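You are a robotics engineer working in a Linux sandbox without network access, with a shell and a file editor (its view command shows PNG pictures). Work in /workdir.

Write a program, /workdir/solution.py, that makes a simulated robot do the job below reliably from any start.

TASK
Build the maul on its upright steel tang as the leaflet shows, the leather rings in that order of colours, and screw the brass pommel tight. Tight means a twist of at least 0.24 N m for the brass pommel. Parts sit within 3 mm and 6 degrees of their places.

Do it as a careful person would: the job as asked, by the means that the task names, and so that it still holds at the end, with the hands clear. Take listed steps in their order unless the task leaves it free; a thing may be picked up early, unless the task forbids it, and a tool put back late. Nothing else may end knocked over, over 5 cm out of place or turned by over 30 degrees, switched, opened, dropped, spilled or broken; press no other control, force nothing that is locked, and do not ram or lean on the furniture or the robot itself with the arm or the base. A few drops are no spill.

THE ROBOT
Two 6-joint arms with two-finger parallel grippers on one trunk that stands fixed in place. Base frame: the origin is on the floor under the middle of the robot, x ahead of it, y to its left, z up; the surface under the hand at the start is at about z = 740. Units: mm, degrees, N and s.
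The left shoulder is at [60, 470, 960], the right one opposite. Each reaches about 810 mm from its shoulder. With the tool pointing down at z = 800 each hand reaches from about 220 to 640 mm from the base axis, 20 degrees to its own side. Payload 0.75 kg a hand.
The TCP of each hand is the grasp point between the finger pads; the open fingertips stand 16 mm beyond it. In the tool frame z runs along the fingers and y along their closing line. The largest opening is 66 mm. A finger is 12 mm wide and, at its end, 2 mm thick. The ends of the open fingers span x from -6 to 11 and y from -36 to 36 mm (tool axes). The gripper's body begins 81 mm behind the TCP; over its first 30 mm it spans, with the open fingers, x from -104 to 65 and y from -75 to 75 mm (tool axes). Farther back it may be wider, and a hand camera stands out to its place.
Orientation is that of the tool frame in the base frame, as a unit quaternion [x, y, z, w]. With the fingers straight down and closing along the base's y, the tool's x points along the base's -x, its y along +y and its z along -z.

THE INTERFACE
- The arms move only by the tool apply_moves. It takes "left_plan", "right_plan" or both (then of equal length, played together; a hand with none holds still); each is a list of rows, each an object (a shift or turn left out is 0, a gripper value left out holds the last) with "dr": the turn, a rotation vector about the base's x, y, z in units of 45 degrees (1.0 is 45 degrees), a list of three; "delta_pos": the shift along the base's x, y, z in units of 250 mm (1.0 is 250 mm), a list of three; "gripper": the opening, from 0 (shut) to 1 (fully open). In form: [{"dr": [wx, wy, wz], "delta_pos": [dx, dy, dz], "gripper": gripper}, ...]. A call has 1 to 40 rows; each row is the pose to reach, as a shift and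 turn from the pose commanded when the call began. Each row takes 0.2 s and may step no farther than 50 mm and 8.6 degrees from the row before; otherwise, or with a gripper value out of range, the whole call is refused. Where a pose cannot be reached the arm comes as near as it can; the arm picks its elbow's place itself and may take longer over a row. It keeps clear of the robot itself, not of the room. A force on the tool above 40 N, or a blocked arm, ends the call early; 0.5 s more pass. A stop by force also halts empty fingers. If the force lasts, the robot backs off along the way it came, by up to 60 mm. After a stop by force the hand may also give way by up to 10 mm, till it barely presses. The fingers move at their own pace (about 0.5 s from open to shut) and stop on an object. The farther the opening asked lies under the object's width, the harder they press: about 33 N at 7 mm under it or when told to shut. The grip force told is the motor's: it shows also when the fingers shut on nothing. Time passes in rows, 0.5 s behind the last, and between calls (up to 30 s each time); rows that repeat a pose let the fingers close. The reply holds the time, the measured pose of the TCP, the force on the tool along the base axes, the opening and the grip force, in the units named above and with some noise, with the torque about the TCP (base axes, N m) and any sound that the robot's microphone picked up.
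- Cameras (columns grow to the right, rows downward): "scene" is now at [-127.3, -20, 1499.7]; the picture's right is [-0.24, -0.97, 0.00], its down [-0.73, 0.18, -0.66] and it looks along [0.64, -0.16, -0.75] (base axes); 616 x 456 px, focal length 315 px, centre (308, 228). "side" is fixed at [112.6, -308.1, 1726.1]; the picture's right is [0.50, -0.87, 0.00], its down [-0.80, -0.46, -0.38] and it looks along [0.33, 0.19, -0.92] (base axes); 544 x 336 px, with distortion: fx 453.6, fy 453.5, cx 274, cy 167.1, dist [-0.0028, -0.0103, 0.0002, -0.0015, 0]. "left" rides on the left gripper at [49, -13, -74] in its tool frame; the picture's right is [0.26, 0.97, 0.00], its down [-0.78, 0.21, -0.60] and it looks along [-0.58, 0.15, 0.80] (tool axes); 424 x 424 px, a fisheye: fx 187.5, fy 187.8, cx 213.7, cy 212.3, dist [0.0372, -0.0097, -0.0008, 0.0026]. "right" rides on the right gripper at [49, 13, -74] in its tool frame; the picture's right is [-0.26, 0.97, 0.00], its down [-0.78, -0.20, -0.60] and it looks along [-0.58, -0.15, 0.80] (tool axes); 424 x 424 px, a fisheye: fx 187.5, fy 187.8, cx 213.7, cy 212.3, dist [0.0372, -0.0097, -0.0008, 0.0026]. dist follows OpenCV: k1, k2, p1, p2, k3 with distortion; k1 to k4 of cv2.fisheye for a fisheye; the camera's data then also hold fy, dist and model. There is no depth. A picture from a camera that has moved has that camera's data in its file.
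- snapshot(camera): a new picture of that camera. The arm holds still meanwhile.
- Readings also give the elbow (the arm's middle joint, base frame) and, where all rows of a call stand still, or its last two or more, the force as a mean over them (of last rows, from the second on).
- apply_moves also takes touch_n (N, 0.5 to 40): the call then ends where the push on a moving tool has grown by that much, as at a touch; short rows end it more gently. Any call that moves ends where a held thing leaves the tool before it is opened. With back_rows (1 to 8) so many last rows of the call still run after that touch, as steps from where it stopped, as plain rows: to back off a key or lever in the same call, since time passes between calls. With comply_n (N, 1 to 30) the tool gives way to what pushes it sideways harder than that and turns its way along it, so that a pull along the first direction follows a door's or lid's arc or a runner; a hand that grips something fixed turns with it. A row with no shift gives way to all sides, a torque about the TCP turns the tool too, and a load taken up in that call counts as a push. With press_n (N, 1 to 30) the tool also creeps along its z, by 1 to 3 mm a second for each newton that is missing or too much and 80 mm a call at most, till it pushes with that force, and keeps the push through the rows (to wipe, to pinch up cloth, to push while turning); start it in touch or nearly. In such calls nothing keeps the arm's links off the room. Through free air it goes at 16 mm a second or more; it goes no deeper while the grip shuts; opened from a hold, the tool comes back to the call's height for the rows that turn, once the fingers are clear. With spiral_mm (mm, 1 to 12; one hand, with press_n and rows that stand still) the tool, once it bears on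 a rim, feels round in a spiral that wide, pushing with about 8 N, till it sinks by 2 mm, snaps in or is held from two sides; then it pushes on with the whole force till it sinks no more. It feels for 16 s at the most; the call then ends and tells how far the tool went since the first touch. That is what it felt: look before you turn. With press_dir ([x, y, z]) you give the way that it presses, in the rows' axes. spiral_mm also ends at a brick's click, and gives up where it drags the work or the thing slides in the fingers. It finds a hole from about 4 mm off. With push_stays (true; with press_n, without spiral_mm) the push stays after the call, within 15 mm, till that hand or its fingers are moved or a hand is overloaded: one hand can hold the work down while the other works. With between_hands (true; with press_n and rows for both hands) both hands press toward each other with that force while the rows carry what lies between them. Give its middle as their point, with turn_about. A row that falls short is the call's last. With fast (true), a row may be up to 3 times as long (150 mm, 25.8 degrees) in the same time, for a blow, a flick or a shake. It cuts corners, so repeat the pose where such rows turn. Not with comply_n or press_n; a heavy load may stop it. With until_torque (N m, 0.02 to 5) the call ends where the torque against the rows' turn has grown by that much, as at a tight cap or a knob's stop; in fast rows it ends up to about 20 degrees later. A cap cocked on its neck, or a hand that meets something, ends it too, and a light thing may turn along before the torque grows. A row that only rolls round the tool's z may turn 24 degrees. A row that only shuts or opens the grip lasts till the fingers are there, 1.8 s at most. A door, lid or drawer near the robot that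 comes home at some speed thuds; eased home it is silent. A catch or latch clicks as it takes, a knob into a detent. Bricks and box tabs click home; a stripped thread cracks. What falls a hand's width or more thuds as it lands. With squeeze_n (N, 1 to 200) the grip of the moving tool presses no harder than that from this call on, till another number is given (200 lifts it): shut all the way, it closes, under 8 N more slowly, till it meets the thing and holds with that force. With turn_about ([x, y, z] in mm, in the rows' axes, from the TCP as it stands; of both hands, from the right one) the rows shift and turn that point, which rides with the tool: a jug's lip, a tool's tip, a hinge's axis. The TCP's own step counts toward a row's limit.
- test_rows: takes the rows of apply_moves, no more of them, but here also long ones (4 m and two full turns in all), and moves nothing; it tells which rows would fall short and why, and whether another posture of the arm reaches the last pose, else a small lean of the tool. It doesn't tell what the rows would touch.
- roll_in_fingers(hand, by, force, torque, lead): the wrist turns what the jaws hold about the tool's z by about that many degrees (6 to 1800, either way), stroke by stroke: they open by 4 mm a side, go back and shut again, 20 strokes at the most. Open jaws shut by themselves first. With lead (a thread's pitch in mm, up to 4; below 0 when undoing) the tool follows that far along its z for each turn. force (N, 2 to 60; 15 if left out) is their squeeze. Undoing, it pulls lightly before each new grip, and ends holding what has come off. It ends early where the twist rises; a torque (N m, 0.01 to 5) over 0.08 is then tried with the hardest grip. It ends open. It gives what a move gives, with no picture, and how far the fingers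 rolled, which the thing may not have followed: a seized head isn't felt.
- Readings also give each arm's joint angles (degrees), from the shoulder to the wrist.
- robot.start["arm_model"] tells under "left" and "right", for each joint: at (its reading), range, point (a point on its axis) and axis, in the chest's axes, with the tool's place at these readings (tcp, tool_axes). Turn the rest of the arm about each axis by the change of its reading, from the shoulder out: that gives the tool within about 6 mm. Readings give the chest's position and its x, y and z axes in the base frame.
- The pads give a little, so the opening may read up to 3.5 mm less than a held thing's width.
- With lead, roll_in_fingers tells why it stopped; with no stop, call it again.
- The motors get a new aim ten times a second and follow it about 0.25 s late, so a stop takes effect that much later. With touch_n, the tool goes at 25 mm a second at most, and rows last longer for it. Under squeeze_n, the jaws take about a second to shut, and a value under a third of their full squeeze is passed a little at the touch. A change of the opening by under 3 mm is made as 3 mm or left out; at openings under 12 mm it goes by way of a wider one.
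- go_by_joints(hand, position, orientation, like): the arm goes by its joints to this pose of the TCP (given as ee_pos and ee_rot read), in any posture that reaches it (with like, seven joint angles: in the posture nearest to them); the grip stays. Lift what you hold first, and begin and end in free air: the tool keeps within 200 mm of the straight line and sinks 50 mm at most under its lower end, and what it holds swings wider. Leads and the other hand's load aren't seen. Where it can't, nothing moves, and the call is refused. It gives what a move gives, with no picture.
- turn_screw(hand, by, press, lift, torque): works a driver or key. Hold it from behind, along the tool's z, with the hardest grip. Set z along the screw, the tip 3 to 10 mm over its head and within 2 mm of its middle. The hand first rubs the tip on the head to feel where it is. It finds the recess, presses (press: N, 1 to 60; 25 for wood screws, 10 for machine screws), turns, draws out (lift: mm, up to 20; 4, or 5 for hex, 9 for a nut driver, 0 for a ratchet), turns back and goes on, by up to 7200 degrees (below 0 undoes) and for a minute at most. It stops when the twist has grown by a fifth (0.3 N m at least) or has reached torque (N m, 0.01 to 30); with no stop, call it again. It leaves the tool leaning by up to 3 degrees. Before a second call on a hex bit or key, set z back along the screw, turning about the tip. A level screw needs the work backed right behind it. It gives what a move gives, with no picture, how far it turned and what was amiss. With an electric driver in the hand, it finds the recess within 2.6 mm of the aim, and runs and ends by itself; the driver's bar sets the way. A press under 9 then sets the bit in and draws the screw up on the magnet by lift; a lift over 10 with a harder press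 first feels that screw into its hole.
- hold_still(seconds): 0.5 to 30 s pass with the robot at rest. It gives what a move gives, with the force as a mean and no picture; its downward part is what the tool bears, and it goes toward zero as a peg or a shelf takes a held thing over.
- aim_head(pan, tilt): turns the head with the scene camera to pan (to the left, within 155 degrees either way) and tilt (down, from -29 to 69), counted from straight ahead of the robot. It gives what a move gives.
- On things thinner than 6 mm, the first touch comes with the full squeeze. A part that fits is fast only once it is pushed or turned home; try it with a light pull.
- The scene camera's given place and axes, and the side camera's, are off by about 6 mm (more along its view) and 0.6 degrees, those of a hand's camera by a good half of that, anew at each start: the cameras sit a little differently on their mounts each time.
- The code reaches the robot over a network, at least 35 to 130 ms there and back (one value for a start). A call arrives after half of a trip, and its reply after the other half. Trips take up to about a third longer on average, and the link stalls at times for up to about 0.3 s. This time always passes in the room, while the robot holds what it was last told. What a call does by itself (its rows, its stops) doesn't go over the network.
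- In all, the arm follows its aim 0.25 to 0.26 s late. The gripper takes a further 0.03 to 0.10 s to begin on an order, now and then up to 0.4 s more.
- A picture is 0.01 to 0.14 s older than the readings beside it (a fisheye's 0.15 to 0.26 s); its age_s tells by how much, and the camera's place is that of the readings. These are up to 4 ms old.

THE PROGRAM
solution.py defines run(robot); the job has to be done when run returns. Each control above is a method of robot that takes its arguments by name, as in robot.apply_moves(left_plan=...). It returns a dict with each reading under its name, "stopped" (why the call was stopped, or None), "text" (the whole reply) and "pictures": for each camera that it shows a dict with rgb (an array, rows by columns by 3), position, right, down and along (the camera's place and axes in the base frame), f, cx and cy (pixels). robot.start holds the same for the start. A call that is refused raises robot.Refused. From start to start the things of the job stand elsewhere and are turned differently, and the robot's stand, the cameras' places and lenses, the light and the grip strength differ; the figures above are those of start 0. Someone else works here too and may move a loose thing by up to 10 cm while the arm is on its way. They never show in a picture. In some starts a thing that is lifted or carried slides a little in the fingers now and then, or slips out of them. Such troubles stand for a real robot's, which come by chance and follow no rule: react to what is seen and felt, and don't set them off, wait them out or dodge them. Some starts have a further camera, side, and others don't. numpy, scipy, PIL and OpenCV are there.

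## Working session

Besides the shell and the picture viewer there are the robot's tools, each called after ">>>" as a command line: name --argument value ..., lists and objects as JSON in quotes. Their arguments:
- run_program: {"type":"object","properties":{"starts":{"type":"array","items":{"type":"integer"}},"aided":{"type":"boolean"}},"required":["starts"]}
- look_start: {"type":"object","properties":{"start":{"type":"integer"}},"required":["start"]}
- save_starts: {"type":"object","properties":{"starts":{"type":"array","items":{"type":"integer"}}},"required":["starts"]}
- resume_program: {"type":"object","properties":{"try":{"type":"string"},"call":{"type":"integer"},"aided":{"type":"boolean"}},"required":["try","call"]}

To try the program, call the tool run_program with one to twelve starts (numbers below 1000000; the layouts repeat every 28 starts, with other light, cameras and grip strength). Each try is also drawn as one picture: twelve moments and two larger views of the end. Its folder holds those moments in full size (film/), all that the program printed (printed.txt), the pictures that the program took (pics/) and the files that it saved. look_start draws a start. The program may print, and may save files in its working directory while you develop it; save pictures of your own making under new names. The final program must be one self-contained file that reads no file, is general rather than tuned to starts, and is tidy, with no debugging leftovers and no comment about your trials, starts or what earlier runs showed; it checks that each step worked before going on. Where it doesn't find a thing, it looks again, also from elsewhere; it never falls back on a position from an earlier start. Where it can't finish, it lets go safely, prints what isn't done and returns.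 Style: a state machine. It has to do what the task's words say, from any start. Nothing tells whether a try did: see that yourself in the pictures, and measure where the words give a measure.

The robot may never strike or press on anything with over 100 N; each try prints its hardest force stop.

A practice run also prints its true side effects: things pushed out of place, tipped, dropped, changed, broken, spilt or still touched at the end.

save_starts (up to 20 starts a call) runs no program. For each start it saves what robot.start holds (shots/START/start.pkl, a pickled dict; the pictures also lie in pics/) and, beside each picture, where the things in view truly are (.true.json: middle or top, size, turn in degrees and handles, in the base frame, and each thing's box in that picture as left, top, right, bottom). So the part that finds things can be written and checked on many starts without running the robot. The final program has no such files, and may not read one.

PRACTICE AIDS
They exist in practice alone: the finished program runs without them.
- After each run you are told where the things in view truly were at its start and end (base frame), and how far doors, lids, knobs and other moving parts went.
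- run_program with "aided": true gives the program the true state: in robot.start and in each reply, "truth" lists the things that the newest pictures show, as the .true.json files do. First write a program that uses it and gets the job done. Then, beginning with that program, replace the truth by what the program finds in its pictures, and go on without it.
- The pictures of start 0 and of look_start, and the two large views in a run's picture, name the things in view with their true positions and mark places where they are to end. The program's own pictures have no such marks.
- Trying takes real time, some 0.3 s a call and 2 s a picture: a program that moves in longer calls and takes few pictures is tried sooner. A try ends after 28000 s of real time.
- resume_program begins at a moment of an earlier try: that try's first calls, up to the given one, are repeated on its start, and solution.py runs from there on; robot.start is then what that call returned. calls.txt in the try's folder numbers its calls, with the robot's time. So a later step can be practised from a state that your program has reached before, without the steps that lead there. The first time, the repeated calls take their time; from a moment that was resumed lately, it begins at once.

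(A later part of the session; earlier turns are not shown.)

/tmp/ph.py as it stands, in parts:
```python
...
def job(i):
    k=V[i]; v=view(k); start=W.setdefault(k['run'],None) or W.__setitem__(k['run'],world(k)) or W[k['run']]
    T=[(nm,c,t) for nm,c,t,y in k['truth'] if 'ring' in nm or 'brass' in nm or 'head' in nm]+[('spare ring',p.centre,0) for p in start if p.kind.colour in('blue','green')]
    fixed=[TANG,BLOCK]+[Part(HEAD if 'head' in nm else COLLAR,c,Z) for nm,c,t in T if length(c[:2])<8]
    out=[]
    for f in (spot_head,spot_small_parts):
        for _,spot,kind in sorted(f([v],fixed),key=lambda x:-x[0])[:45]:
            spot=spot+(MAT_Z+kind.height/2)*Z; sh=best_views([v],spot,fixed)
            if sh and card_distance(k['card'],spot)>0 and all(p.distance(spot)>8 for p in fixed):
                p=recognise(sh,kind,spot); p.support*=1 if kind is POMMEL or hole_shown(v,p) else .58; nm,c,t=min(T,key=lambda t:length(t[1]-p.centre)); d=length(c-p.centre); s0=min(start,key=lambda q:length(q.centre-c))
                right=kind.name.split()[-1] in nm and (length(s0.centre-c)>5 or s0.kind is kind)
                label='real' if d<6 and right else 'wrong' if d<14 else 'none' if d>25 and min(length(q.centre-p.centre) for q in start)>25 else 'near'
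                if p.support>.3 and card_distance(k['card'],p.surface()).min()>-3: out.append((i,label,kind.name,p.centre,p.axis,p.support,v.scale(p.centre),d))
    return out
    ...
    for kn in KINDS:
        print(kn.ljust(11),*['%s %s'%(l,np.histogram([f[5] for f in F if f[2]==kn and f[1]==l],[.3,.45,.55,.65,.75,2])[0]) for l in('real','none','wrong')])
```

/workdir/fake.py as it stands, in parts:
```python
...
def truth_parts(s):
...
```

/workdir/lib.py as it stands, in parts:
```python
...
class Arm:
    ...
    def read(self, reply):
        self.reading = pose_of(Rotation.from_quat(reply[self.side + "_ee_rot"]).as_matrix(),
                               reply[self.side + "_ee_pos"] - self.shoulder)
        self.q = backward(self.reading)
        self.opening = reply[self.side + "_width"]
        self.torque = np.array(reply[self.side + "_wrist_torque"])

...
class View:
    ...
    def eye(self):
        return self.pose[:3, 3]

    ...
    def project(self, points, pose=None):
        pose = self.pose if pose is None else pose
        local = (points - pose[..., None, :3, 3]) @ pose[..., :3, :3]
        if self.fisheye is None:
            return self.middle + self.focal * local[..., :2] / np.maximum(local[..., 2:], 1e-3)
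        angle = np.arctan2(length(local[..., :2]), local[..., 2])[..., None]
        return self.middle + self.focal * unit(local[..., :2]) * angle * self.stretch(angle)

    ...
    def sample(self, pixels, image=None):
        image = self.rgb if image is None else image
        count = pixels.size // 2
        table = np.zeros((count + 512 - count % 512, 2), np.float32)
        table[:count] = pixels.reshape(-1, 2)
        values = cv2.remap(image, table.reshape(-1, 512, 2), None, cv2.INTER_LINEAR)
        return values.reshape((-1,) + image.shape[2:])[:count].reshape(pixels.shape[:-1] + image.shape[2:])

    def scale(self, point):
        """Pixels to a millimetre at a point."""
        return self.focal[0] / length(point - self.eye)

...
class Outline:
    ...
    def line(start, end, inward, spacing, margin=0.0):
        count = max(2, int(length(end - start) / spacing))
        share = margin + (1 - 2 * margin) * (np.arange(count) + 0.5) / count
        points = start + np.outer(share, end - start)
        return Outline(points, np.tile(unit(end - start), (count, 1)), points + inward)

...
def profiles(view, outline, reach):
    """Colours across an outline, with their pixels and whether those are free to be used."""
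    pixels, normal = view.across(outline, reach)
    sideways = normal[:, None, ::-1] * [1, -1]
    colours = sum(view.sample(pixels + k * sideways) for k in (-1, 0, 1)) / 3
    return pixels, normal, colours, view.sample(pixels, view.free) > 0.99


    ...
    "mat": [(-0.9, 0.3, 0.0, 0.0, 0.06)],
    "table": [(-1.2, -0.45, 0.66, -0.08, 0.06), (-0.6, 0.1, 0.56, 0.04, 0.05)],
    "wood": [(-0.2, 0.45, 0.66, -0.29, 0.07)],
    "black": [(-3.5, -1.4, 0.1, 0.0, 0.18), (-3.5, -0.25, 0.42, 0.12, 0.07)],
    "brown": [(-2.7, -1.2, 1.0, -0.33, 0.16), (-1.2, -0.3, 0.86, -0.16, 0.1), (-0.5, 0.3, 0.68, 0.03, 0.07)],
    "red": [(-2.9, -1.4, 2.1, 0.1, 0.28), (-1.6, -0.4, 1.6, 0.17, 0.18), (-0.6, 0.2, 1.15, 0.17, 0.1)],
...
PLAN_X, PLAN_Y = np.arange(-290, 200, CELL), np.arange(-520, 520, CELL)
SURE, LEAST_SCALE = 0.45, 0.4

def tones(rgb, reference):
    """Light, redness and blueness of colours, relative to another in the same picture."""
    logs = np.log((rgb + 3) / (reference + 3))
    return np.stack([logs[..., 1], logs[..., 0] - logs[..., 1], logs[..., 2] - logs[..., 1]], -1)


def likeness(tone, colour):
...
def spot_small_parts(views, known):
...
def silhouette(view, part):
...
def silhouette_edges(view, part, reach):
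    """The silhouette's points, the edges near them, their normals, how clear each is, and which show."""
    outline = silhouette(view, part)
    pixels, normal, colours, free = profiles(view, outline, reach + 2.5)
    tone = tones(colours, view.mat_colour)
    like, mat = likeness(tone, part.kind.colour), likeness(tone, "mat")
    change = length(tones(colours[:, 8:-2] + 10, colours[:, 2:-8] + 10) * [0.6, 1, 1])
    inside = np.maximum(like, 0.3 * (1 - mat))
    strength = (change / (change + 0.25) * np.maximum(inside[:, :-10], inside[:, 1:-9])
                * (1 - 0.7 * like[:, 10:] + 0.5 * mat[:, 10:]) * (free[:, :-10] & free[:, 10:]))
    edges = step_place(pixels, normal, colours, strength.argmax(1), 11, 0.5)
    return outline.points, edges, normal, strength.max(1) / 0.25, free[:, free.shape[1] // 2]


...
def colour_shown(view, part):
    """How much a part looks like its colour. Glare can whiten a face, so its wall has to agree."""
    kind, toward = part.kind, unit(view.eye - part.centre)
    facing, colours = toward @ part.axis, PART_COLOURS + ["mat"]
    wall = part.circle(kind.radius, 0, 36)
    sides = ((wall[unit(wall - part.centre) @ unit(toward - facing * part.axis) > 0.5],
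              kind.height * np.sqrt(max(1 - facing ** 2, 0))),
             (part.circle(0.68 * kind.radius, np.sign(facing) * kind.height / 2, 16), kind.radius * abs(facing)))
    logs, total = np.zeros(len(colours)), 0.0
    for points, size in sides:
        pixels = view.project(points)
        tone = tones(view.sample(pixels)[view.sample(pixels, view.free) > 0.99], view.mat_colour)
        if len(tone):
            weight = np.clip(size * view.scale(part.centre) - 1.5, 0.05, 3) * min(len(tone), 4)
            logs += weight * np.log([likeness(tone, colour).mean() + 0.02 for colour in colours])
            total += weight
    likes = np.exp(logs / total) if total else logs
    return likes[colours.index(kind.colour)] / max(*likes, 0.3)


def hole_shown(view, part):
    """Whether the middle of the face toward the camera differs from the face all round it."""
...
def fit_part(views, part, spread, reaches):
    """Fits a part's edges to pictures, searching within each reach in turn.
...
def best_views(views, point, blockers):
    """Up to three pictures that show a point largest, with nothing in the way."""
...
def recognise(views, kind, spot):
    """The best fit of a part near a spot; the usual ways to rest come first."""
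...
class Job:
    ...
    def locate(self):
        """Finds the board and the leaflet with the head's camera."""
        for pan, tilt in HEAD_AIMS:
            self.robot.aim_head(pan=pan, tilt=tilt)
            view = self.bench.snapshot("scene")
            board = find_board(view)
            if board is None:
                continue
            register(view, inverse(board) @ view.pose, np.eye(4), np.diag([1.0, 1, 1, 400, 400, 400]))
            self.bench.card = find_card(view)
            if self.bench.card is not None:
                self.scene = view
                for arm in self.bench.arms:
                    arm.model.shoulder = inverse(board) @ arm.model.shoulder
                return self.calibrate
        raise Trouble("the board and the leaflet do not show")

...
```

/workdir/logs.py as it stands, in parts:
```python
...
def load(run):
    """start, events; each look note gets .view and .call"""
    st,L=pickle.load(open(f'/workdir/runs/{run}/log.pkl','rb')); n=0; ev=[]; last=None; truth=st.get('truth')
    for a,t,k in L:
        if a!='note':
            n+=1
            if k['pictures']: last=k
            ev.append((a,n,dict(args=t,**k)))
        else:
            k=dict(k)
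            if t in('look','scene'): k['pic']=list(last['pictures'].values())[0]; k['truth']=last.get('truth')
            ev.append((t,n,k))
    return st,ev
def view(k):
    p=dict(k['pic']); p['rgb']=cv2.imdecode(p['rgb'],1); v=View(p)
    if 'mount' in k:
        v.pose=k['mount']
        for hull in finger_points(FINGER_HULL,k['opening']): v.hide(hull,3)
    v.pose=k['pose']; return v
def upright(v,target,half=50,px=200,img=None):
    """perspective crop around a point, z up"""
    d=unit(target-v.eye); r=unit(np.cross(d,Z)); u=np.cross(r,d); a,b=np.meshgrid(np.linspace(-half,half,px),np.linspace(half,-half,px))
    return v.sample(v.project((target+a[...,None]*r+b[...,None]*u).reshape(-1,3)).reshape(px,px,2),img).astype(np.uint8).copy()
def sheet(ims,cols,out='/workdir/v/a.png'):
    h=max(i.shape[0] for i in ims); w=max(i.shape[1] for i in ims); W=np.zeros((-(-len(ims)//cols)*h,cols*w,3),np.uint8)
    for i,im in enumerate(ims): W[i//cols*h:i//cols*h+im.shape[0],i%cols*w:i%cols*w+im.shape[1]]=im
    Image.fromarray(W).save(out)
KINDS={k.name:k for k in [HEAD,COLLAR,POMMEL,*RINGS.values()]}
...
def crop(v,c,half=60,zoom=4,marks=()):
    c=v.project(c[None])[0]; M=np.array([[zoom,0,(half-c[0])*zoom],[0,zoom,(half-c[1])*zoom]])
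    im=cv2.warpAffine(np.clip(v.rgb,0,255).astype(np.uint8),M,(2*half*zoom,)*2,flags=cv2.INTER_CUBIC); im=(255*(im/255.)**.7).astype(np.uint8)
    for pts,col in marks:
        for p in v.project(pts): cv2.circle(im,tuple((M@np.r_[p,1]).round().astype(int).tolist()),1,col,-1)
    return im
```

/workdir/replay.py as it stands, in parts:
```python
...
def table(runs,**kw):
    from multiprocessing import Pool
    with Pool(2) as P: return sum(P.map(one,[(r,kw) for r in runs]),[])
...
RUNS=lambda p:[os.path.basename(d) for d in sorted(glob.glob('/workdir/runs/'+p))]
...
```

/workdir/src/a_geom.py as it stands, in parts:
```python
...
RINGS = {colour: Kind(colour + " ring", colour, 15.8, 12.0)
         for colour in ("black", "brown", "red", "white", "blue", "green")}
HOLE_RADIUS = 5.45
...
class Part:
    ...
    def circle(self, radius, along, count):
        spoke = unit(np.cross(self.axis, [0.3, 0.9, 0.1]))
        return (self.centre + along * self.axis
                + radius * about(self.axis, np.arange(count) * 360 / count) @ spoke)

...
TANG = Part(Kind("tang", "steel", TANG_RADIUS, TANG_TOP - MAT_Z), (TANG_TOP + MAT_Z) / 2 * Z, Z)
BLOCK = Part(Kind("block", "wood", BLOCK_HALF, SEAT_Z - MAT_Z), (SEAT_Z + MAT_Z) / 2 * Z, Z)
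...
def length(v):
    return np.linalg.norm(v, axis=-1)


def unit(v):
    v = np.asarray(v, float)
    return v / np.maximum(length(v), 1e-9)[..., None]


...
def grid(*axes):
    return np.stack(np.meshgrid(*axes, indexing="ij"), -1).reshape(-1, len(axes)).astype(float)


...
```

```bash
cd /workdir; export OMP_NUM_THREADS=1 OPENBLAS_NUM_THREADS=1; cat > /tmp/d.py <<'E'
import sys; sys.path.insert(0,'/workdir')
from logs import *
V=pickle.load(open('/tmp/views.pkl','rb')); K=[k for k in V if k['run']=='013_start22']; ims=[]
print([t for t in K[0]['truth'] if t[2]>20])
c=np.array([-206.,-146,755])
for k in K:
    v=view(k)
    if v.sample(v.project(c[None]),v.free)[0]>.9 and v.scale(c)>.35:
        im=upright(v,c,50,160); p=recognise([v],RINGS['brown'],c)
        cv2.putText(im,'%d %.2f %.1f h%d'%(k['n'],p.support,v.scale(c),hole_shown(v,p)),(0,10),0,.4,(255,255,0)); cv2.putText(im,'%s'%p.axis,(0,155),0,.4,(0,255,255)); ims.append(im)
sheet(ims,7)
K=[k for k in K if k['state']=='calibrate']; vs=[view(k) for k in K]
print([(round(a,2),s[:2],k.name) for a,s,k in spot_small_parts(vs,[TANG,BLOCK]) if length(s[:2]-c[:2])<25])
E
python /tmp/d.py
```

```text
[('leather grip ring', array([-206., -146.,  755.]), 90, 93.0), ('leather grip ring', array([-196.,  100.,  754.]), 42, 150.0)]
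[(np.float32(0.44), array([-206., -148.]), 'brown ring')]
```

View /workdir/v/a.png

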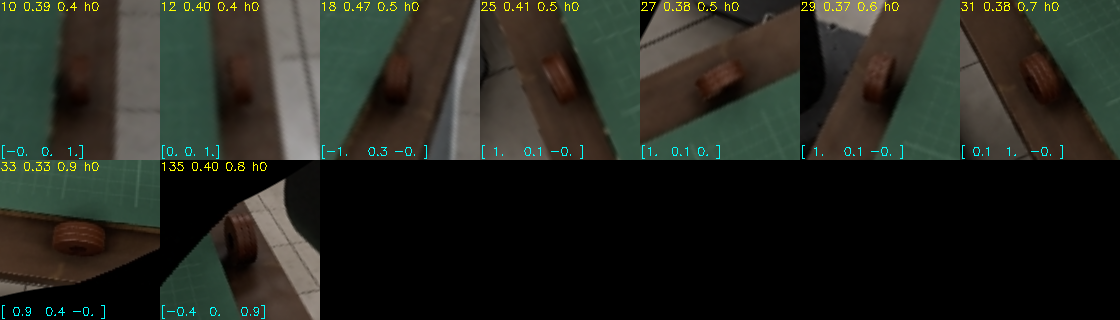

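```bash
cd /workdir; export OMP_NUM_THREADS=1 OPENBLAS_NUM_THREADS=1; cat > /tmp/d.py <<'E'
import sys; sys.path.insert(0,'/workdir')
from logs import *
np.set_printoptions(precision=2)
V=pickle.load(open('/tmp/views.pkl','rb')); K=[k for k in V if k['run']=='013_start22']; ims=[]
c=np.array([-206.,-146,755.8])
for k in K:
    v=view(k)
    if v.sample(v.project(c[None]),v.free)[0]>.9 and v.scale(c)>.45:
        p=fit_part([v],Part(RINGS['brown'],c,X),np.diag(np.square([.1,.1,10,2,2,.1])),(3,2,1.5))
        pts,ed,nr,cl,fr=silhouette_edges(v,p,2); px,n,col,free=profiles(v,silhouette(v,p),3)
        t=tones(col,v.mat_colour)
        print(k['n'],'sup %.2f col %.2f'%(p.support,colour_shown(v,p)),p.centre,p.axis,'clear',np.percentile(cl,[20,50,80]),'in',np.median(t[:,0],0),'out',np.median(t[:,-1],0),v.mat_colour)
        ims.append(crop(v,c,25,6,[(pts,(0,255,0))]))
sheet(ims,4)
E
python /tmp/d.py
```

```text
18 sup 0.58 col 1.00 [-204.44 -143.16  755.79] [ 0.99 -0.14 -0.  ] clear [0.63 1.42 4.35] in [-0.99  0.92 -0.18] out [-0.59  0.67 -0.03] [53. 82. 68.]
25 sup 0.46 col 1.00 [-204.59 -145.98  755.8 ] [ 1.   -0.01 -0.  ] clear [1.   1.26 2.94] in [-0.77  0.96 -0.19] out [-0.83  0.7  -0.08] [53. 81. 65.]
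27 sup 0.39 col 1.00 [-205.07 -145.42  755.8 ] [1.   0.05 0.  ] clear [0.76 1.29 2.62] in [-0.75  0.95 -0.14] out [-0.74  0.68 -0.03] [55. 84. 67.]
29 sup 0.45 col 1.00 [-206.26 -146.5   755.8 ] [ 1.    0.05 -0.  ] clear [0.48 0.81 1.93] in [-0.73  0.82 -0.06] out [-0.57  0.64 -0.04] [55. 83. 67.]
31 sup 0.49 col 1.00 [-205.98 -146.08  755.8 ] [ 1.    0.06 -0.  ] clear [0.62 1.01 3.33] in [-1.36  1.16 -0.31] out [-0.89  0.72 -0.14] [49. 74. 60.]
33 sup 0.43 col 1.00 [-204.8  -144.99  755.8 ] [ 0.96  0.27 -0.  ] clear [0.59 0.79 4.57] in [-1.27  1.11 -0.38] out [-1.26  0.76 -0.18] [59. 88. 71.]
135 sup 0.46 col 1.00 [-205.75 -145.48  755.8 ] [1.   0.06 0.  ] clear [0.   0.44 1.33] in [-1.61  1.01 -0.09] out [-0.48  0.61  0.07] [48. 73. 58.]
```

View /workdir/v/a.png

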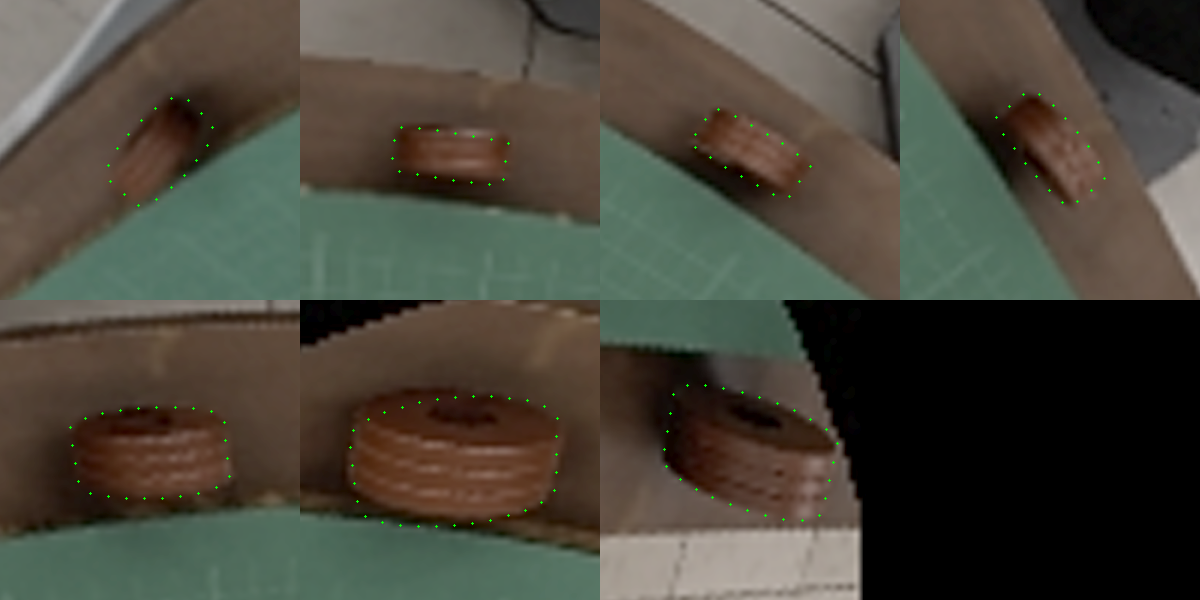

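```bash
cd /workdir; export OMP_NUM_THREADS=1 OPENBLAS_NUM_THREADS=1; cat > /tmp/e.py <<'E'
import sys; sys.path.insert(0,'/workdir')
from logs import *
V=pickle.load(open('/tmp/views.pkl','rb')); out=pickle.load(open('/tmp/col.pkl','rb'))
P=np.vstack([grid([-210],range(-350,351,50),[740]),grid([155],range(-350,351,50),[740]),grid(range(-150,100,50),[-400,400],[740])]); T=[]
for k in V:
    if k['state']!='calibrate': continue
    v=view(k); px=v.project(P); ok=(v.sample(px,v.free)>.99)&((v.eye[2]-740)/length(P-v.eye)>.6)
    T+=list(tones(v.sample(px,cv2.blur(v.rgb,(2,2)))[ok],v.mat_colour))
T=np.array(T); ims=[]
for ax,lo,hi in ((0,-3,1),(2,-.8,.5)):
    im=np.full((500,600,3),255,np.uint8); X_=lambda x:int((x-.2)/1.2*600); Y_=lambda y:int((hi-y)/(hi-lo)*500)
    for g in np.arange(-3,3.1,.2):
        cv2.line(im,(X_(g),0),(X_(g),500),(225,)*3); cv2.line(im,(0,Y_(g)),(600,Y_(g)),(225,)*3); cv2.putText(im,'%.1f'%g,(X_(g),495),0,.35,(0,0,0)); cv2.putText(im,'%.1f'%g,(0,Y_(g)),0,.35,(0,0,0))
    for m in T: cv2.circle(im,(X_(m[1]),Y_(m[ax])),1,(0,0,255),-1)
    for kn,col,sc,px,w,f,*_ in out:
        if col=='brown':
            if len(w)>3 and px>3: m=np.median(w,0); cv2.circle(im,(X_(m[1]),Y_(m[ax])),2,(150,80,20),-1)
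            if len(f)>3: m=np.median(f,0); cv2.circle(im,(X_(m[1]),Y_(m[ax])),2,(255,0,0),-1)
    ims.append(im)
sheet(ims,2)
E
python /tmp/e.py
```

```text
(no output)
```

View /workdir/v/a.png

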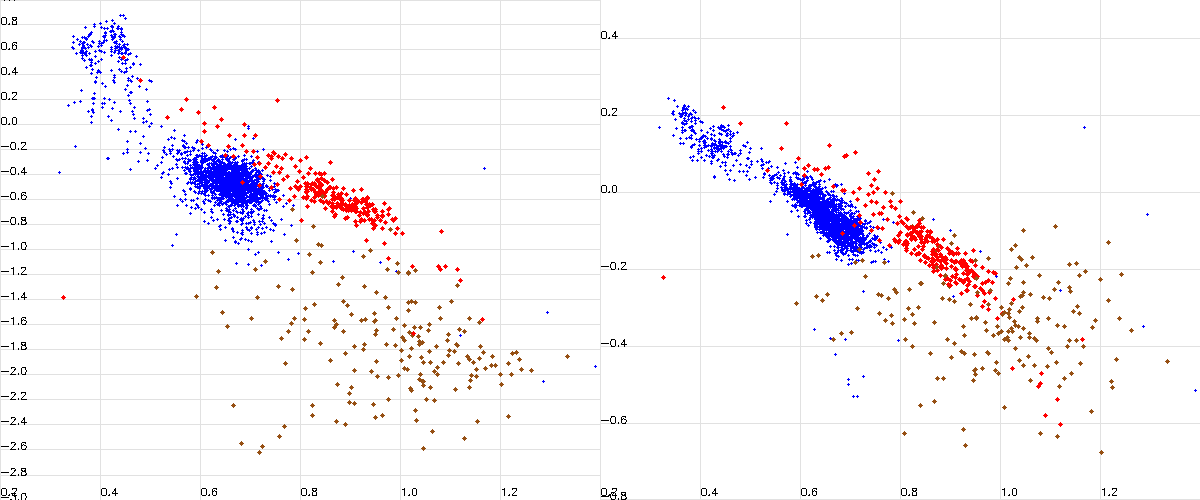

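```bash
cd /workdir; export OMP_NUM_THREADS=1 OPENBLAS_NUM_THREADS=1; python - <<'E'
p='src/d_parts.py'; s=open(p).read()
s=s.replace('''    "table": [(-1.2, -0.45, 0.66, -0.08, 0.06), (-0.6, 0.1, 0.56, 0.04, 0.05)],
''','''    "table": [(-1.7, -0.9, 0.72, -0.16, 0.04), (-1.0, -0.3, 0.67, -0.09, 0.045), (-0.5, 0.1, 0.56, 0.02, 0.04)],
''')
s=s.replace('''[(-2.7, -1.2, 1.0, -0.33, 0.16), (-1.2, -0.3, 0.86, -0.16, 0.1), (-0.5, 0.3, 0.68, 0.03, 0.07)]''','''[(-2.7, -1.3, 1.05, -0.35, 0.14), (-1.3, -0.4, 0.91, -0.18, 0.075), (-0.3, 0.3, 0.73, 0.0, 0.06)]''')
s=s.replace('''    like, mat = likeness(tone, part.kind.colour), likeness(tone, "mat")
    change = length(tones(colours[:, 8:-2] + 10, colours[:, 2:-8] + 10) * [0.6, 1, 1])
    inside = np.maximum(like, 0.3 * (1 - mat))
''','''    like, ground = likeness(tone, part.kind.colour), np.maximum(likeness(tone, "mat"), likeness(tone, "table"))
    change = length(tones(colours[:, 8:-2] + OFF, colours[:, 2:-8] + OFF) * [LW, 1, 1])
    inside = np.maximum(like, 0.3 * (1 - ground))
''').replace('+ 0.5 * mat[:, 10:])','+ 0.5 * ground[:, 10:])').replace('11, 0.5)\n    return outline.points, edges','11, GW)\n    return outline.points, edges')
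s=s.replace('PART_COLOURS + ["mat"]','PART_COLOURS + ["mat", "table"]').replace('SURE, LEAST_SCALE =','OFF, LW, GW = 10, 0.6, 0.5\nSURE, LEAST_SCALE =')
open(p,'w').write(s)
E
sh build.sh dev.py; cat > /tmp/f.py <<'E'
# recognise() on truly known parts, by group, for parameter variants
import sys; sys.path.insert(0,'/workdir')
from logs import *
import lib,fake
np.set_printoptions(precision=2)
V=pickle.load(open('/tmp/views.pkl','rb')); C=[]; W={}
for i,k in enumerate(V):
    if k['held'] or k['state'] not in('calibrate','approach','pick'): continue
    n=int(k['run'].split('start')[1])
    if n not in W: W[n]=fake.truth_parts(n)[1]
    v=None
    for nm,c,t,y in k['truth']:
        p=min(W[n],key=lambda q:length(q.centre-c))
        if length(p.centre-c)<2 and p.kind.name.split()[-1] in nm:
            v=v or view(k)
            if best_views([v],c,[TANG]) and v.scale(c)>.5: C.append((i,p.kind.name,c,t))
def group(c): return 'brown*' if c[1]=='brown ring' and c[3]>10 else 'ring*' if c[3]>10 else c[1]
rng=np.random.default_rng(0); G={}
for c in C: G.setdefault(group(c),[]).append(c)
G={g:[L[j] for j in sorted(rng.permutation(len(L))[:60 if g=='brown*' else 25])] for g,L in G.items()}
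def job(a):
    kw,g=a; out=[]
    for k,x in kw.items(): setattr(lib,k,x)
    for i,kn,c,t in G[g]:
        v=view(V[i]); p=lib.recognise([v],KINDS[kn],c+[2,-2,0]); out.append((p.support,length(p.centre-c)))
    o=np.array(out); return '  %-11s n%d support %s err %s'%(g,len(o),np.percentile(o[:,0],[5,25,50]),np.percentile(o[:,1],[50,80,95]))
if __name__=='__main__':
    from multiprocessing import Pool
    with Pool(2) as P:
        for a in sys.argv[2:]:
            print(a); print('\n'.join(P.map(job,[(eval('dict(%s)'%a),g) for g in sorted(G) if sys.argv[1]=='all' or g in sys.argv[1].split(',')],1)))
E
python /tmp/f.py 'brown*,ring*,brown ring' 'OFF=10,LW=.6,GW=.5' 'OFF=3,LW=.3,GW=.5' 'OFF=3,LW=.3,GW=.1' 'OFF=3,LW=.15,GW=.02'
```

```text
OFF=10,LW=.6,GW=.5
  brown ring  n25 support [0.85 0.95 0.99] err [0.27 0.42 0.99]
  brown*      n27 support [0.42 0.57 0.81] err [1.07 3.22 5.02]
  ring*       n25 support [0.63 0.87 0.94] err [0.85 1.2  5.8 ]
OFF=3,LW=.3,GW=.5
  brown ring  n25 support [0.82 0.95 0.99] err [0.32 0.43 0.92]
  brown*      n27 support [0.45 0.64 0.82] err [0.99 2.9  4.6 ]
  ring*       n25 support [0.67 0.88 0.94] err [0.79 1.23 5.48]
OFF=3,LW=.3,GW=.1
  brown ring  n25 support [0.81 0.96 0.99] err [0.37 0.55 0.79]
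  brown*      n27 support [0.43 0.64 0.82] err [0.98 2.6  4.61]
  ring*       n25 support [0.66 0.88 0.95] err [0.76 1.34 5.12]
OFF=3,LW=.15,GW=.02
  brown ring  n25 support [0.81 0.94 0.98] err [0.42 0.53 1.09]
  brown*      n27 support [0.42 0.63 0.82] err [1.   2.66 5.64]
  ring*       n25 support [0.66 0.84 0.95] err [0.81 1.26 5.58]
```

```bash
cd /workdir; export OMP_NUM_THREADS=1 OPENBLAS_NUM_THREADS=1; sed -i 's/^OFF, LW, GW = .*/OFF, LW, GW = 3, 0.3, 0.3/' src/d_parts.py; sh build.sh dev.py; sed -i 's/ p.support\*=1 if kind is POMMEL or hole_shown(v,p) else .58;//; s/\[.3,.45,.55,.65,.75,2\]/[.3,.38,.45,.55,.65,.75,2]/' /tmp/ph.py; python /tmp/ph.py; python replay.py '013_*' 'GW=.3' 'GW=.5' | grep -v start
```

```text
head        real [ 0  0  0  9 19 65] none [30 10  3  1  0  0] wrong [0 0 0 0 0 0]
collar      real [ 0  0  1  1 14 64] none [10  6  3  1  0  0] wrong [14 31 38  7  2  1]
pommel      real [ 0  0  1  5 19 77] none [9 5 1 1 2 0] wrong [ 3  6 15 36 14  5]
black ring  real [  0   0   0   0   2 166] none [122  57  31   6   4   0] wrong [1 4 1 1 0 0]
brown ring  real [  0   1   5   4   6 271] none [106  64  49  14   7   2] wrong [0 0 2 2 1 1]
red ring    real [ 0  0  0  0  1 94] none [1 0 0 0 0 0] wrong [0 0 0 1 1 1]
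white ring  real [  0   0   0   3   2 197] none [496  85  40  15   4   0] wrong [4 0 1 1 1 2]
blue ring   real [  0   0   0   0   0 120] none [0 0 0 0 0 0] wrong [0 0 0 0 0 0]
green ring  real [ 3  1  2  5 21 76] none [0 0 0 0 0 0] wrong [0 0 0 0 0 0]
GW=.3
  ring   n 37 mean [0.74, 0.29, 0.02] sd [0.7, 0.46, 0.79] max [3.4 1.1 2.1]
  head   n  6 mean [-0.42, 0.5, 0.09] sd [0.76, 0.39, 0.3] max [1.4 1.  0.6]
  collar n  7 mean [0.55, 0.55, -0.29] sd [0.8, 0.42, 0.74] max [1.9 1.  1.9]
  pommel n  7 mean [-1.13, 0.61, 1.04] sd [0.36, 0.4, 0.54] max [1.6 1.2 2.1]
GW=.5
  ring   n 37 mean [0.73, 0.29, 0.03] sd [0.7, 0.47, 0.79] max [3.4 1.2 2.1]
  head   n  6 mean [-0.42, 0.5, 0.09] sd [0.76, 0.39, 0.3] max [1.4 1.  0.6]
  collar n  7 mean [0.55, 0.54, -0.3] sd [0.77, 0.42, 0.75] max [1.8 1.  2. ]
  pommel n  7 mean [-1.1, 0.61, 1.04] sd [0.36, 0.4, 0.56] max [1.6 1.2 2.2]
```

```bash
cd /workdir; export OMP_NUM_THREADS=1 OPENBLAS_NUM_THREADS=1; python replay.py '013_*' 'OFF=10,LW=.6,GW=.5' 'OFF=3,LW=.6,GW=.5' | grep -v start; python - <<'E'
import sys; sys.path.insert(0,'/workdir')
from replay import *
T=table(RUNS('013_*'))
for t in sorted(T,key=lambda t:-np.hypot(t[3],t[4]))[:12]: print(t[:3],np.array(t[3:]))
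E
cat > /tmp/d.py <<'E'
import sys; sys.path.insert(0,'/workdir')
from logs import *
V=pickle.load(open('/tmp/views.pkl','rb')); K=[k for k in V if k['run']=='013_start22']
c=np.array([-206.,-146,755])
for k in K:
    v=view(k)
    if v.sample(v.project(c[None]),v.free)[0]>.9 and v.scale(c)>.35:
        p=recognise([v],RINGS['brown'],c); print(k['n'],'%.2f %.1f'%(p.support,v.scale(c)),hole_shown(v,p),p.centre,p.axis)
E
python /tmp/d.py
```

```text
OFF=10,LW=.6,GW=.5
  ring   n 37 mean [0.66, 0.26, 0.07] sd [0.62, 0.44, 0.78] max [2.9 1.1 2.1]
  head   n  6 mean [-0.4, 0.49, 0.08] sd [0.8, 0.39, 0.32] max [1.4 1.  0.7]
  collar n  7 mean [0.37, 0.56, -0.24] sd [0.71, 0.44, 0.75] max [1.5 1.1 2. ]
  pommel n  7 mean [-1.22, 0.57, 1.08] sd [0.31, 0.35, 0.51] max [1.7 1.1 2.1]
OFF=3,LW=.6,GW=.5
  ring   n 37 mean [0.67, 0.27, 0.06] sd [0.64, 0.45, 0.79] max [3.  1.1 2. ]
  head   n  6 mean [-0.4, 0.49, 0.07] sd [0.81, 0.39, 0.32] max [1.4 1.  0.6]
  collar n  7 mean [0.5, 0.56, -0.28] sd [0.74, 0.44, 0.75] max [1.7 1.1 2. ]
  pommel n  7 mean [-1.23, 0.63, 1.1] sd [0.39, 0.4, 0.54] max [1.9 1.3 2.2]
('013_start21', 127, 'collar') [14.   1.6 -3.5 86.1  0.9 13.  13.9 -3.8  7.   0.7]
('013_start21', 125, 'collar') [13.7  0.5 -2.8 85.9  0.9 12.  13.5 -3.   7.   0.6]
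('013_start21', 111, 'collar') [12.9  1.6 -2.7 86.3  0.9  9.  12.6 -2.9  8.   0.9]
('013_start21', 119, 'collar') [12.9  1.5 -2.5 86.4  0.9 11.  12.7 -2.8  8.   1.1]
('013_start21', 117, 'collar') [12.6  1.6 -3.  86.1  0.9 10.  12.4 -3.2  7.   0.8]
('013_start21', 109, 'collar') [11.5  0.7 -3.4 86.8  0.9  8.  11.5 -3.6  8.   1. ]
('013_start21', 102, 'collar') [11.2  1.1 -3.5 86.7  0.9  7.  11.2 -3.8  8.   1.3]
('013_start21', 100, 'collar') [ 9.9  1.7 -2.5 86.9  0.9  6.   9.6 -2.7  8.   1. ]
('013_start21', 94, 'collar') [ 9.9  1.  -2.4 86.9  0.9  5.   9.5 -2.7  8.   1. ]
('013_start21', 92, 'collar') [ 9.2  1.2 -2.7 86.8  1.   4.   8.8 -3.   8.   1.4]
('013_start21', 86, 'collar') [ 6.9  0.5 -2.1 87.5  0.9  3.   6.4 -2.4  8.   1. ]
('013_start21', 84, 'collar') [ 5.5  1.4 -2.  87.4  0.9  2.   4.9 -2.3  8.   0.6]
10 0.47 0.4 False [-200.8 -145.4  755.8] [ 1.  -0.3 -0. ]
12 0.54 0.4 False [-206.8 -153.7  746. ] [-0.  0.  1.]
18 0.57 0.5 False [-204.3 -143.1  755.8] [ 1.  -0.2 -0. ]
25 0.48 0.5 False [-202.2 -147.9  755.8] [ 0.9  0.3 -0. ]
27 0.52 0.5 False [-205.9 -146.8  755.8] [ 1.   0.1 -0. ]
29 0.50 0.6 False [-206.8 -146.7  755.8] [1.  0.1 0. ]
31 0.41 0.7 False [-203.2 -145.9  755.8] [ 1.   0.3 -0. ]
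33 0.51 0.9 False [-204.7 -144.8  755.8] [0.9 0.3 0. ]
135 0.64 0.8 False [-199.7 -140.9  752.8] [-0.5 -0.   0.9]
```

```bash
cd /workdir; export OMP_NUM_THREADS=1 OPENBLAS_NUM_THREADS=1; cat > /tmp/g.py <<'E'
import sys; sys.path.insert(0,'/workdir')
from logs import *
V=pickle.load(open('/tmp/views.pkl','rb')); F=pickle.load(open('/tmp/fits.pkl','rb')); R=[]; last=None
for i,l,kn,c,ax,s,sc,d in F:
    if 'ring' not in kn or s<.45 or l not in('real','none'): continue
    if i!=last: v=view(V[i]); last=i
    p=Part(KINDS[kn],c,ax); facing=unit(v.eye-c)@ax; along=np.sign(facing)*6
    S=lambda r,n: v.sample(v.project(p.circle(r,along,n)))+5
    face=S(10.7,12); a=np.sort(length(tones(face,S(1.5,12).mean(0)))); M=np.vstack([S(0,1),S(2.5,6)]); b=np.sort(length(tones(face,M[:,None])),1).max(0)
    R.append((l=='real',kn=='brown ring' and c[2]<757,HOLE_RADIUS*abs(facing)*sc,a[1],a[2],a[3],b[1],b[2],b[3],s))
R=np.array(R); real=R[:,0]>0; hard=real&(R[:,1]>0)
print(real.sum(),hard.sum(),(~real).sum())
for size in (1,1.2,1.5):
  for j,nm in enumerate('a1 a2 a3 b1 b2 b3'.split(),3):
    print(size,nm,*['| %.2f: %d %d %d'%(t,*[((R[:,2]>size)&(R[:,j]>t)&m).sum() for m in(real,hard,~real)]) for t in(.15,.2,.25,.3,.4)])
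E
python /tmp/g.py
```

```text
975 28 172
1 a1 | 0.15: 916 19 2 | 0.20: 914 19 2 | 0.25: 914 19 1 | 0.30: 913 19 1 | 0.40: 912 19 1
1 a2 | 0.15: 918 20 4 | 0.20: 916 19 2 | 0.25: 915 19 2 | 0.30: 915 19 1 | 0.40: 913 19 1
1 a3 | 0.15: 919 21 5 | 0.20: 918 20 3 | 0.25: 917 20 2 | 0.30: 916 19 1 | 0.40: 914 19 1
1 b1 | 0.15: 919 21 6 | 0.20: 918 21 2 | 0.25: 917 21 1 | 0.30: 916 20 1 | 0.40: 913 19 1
1 b2 | 0.15: 919 21 8 | 0.20: 919 21 6 | 0.25: 918 21 2 | 0.30: 918 21 1 | 0.40: 916 20 1
1 b3 | 0.15: 919 21 8 | 0.20: 919 21 7 | 0.25: 918 21 5 | 0.30: 918 21 2 | 0.40: 916 20 1
1.2 a1 | 0.15: 877 18 1 | 0.20: 875 18 1 | 0.25: 875 18 0 | 0.30: 875 18 0 | 0.40: 875 18 0
1.2 a2 | 0.15: 878 19 3 | 0.20: 876 18 1 | 0.25: 875 18 1 | 0.30: 875 18 0 | 0.40: 875 18 0
1.2 a3 | 0.15: 878 19 3 | 0.20: 877 18 2 | 0.25: 876 18 1 | 0.30: 876 18 0 | 0.40: 876 18 0
1.2 b1 | 0.15: 878 19 4 | 0.20: 878 19 1 | 0.25: 877 19 0 | 0.30: 877 19 0 | 0.40: 876 18 0
1.2 b2 | 0.15: 878 19 4 | 0.20: 878 19 4 | 0.25: 877 19 0 | 0.30: 877 19 0 | 0.40: 877 19 0
1.2 b3 | 0.15: 878 19 4 | 0.20: 878 19 4 | 0.25: 877 19 3 | 0.30: 877 19 1 | 0.40: 877 19 0
1.5 a1 | 0.15: 820 17 1 | 0.20: 818 17 1 | 0.25: 818 17 0 | 0.30: 818 17 0 | 0.40: 818 17 0
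1.5 a2 | 0.15: 821 18 1 | 0.20: 819 17 1 | 0.25: 818 17 1 | 0.30: 818 17 0 | 0.40: 818 17 0
1.5 a3 | 0.15: 821 18 1 | 0.20: 820 17 1 | 0.25: 819 17 1 | 0.30: 819 17 0 | 0.40: 819 17 0
1.5 b1 | 0.15: 821 18 2 | 0.20: 821 18 1 | 0.25: 820 18 0 | 0.30: 820 18 0 | 0.40: 819 17 0
1.5 b2 | 0.15: 821 18 2 | 0.20: 821 18 2 | 0.25: 820 18 0 | 0.30: 820 18 0 | 0.40: 820 18 0
1.5 b3 | 0.15: 821 18 2 | 0.20: 821 18 2 | 0.25: 820 18 1 | 0.30: 820 18 1 | 0.40: 820 18 0
```

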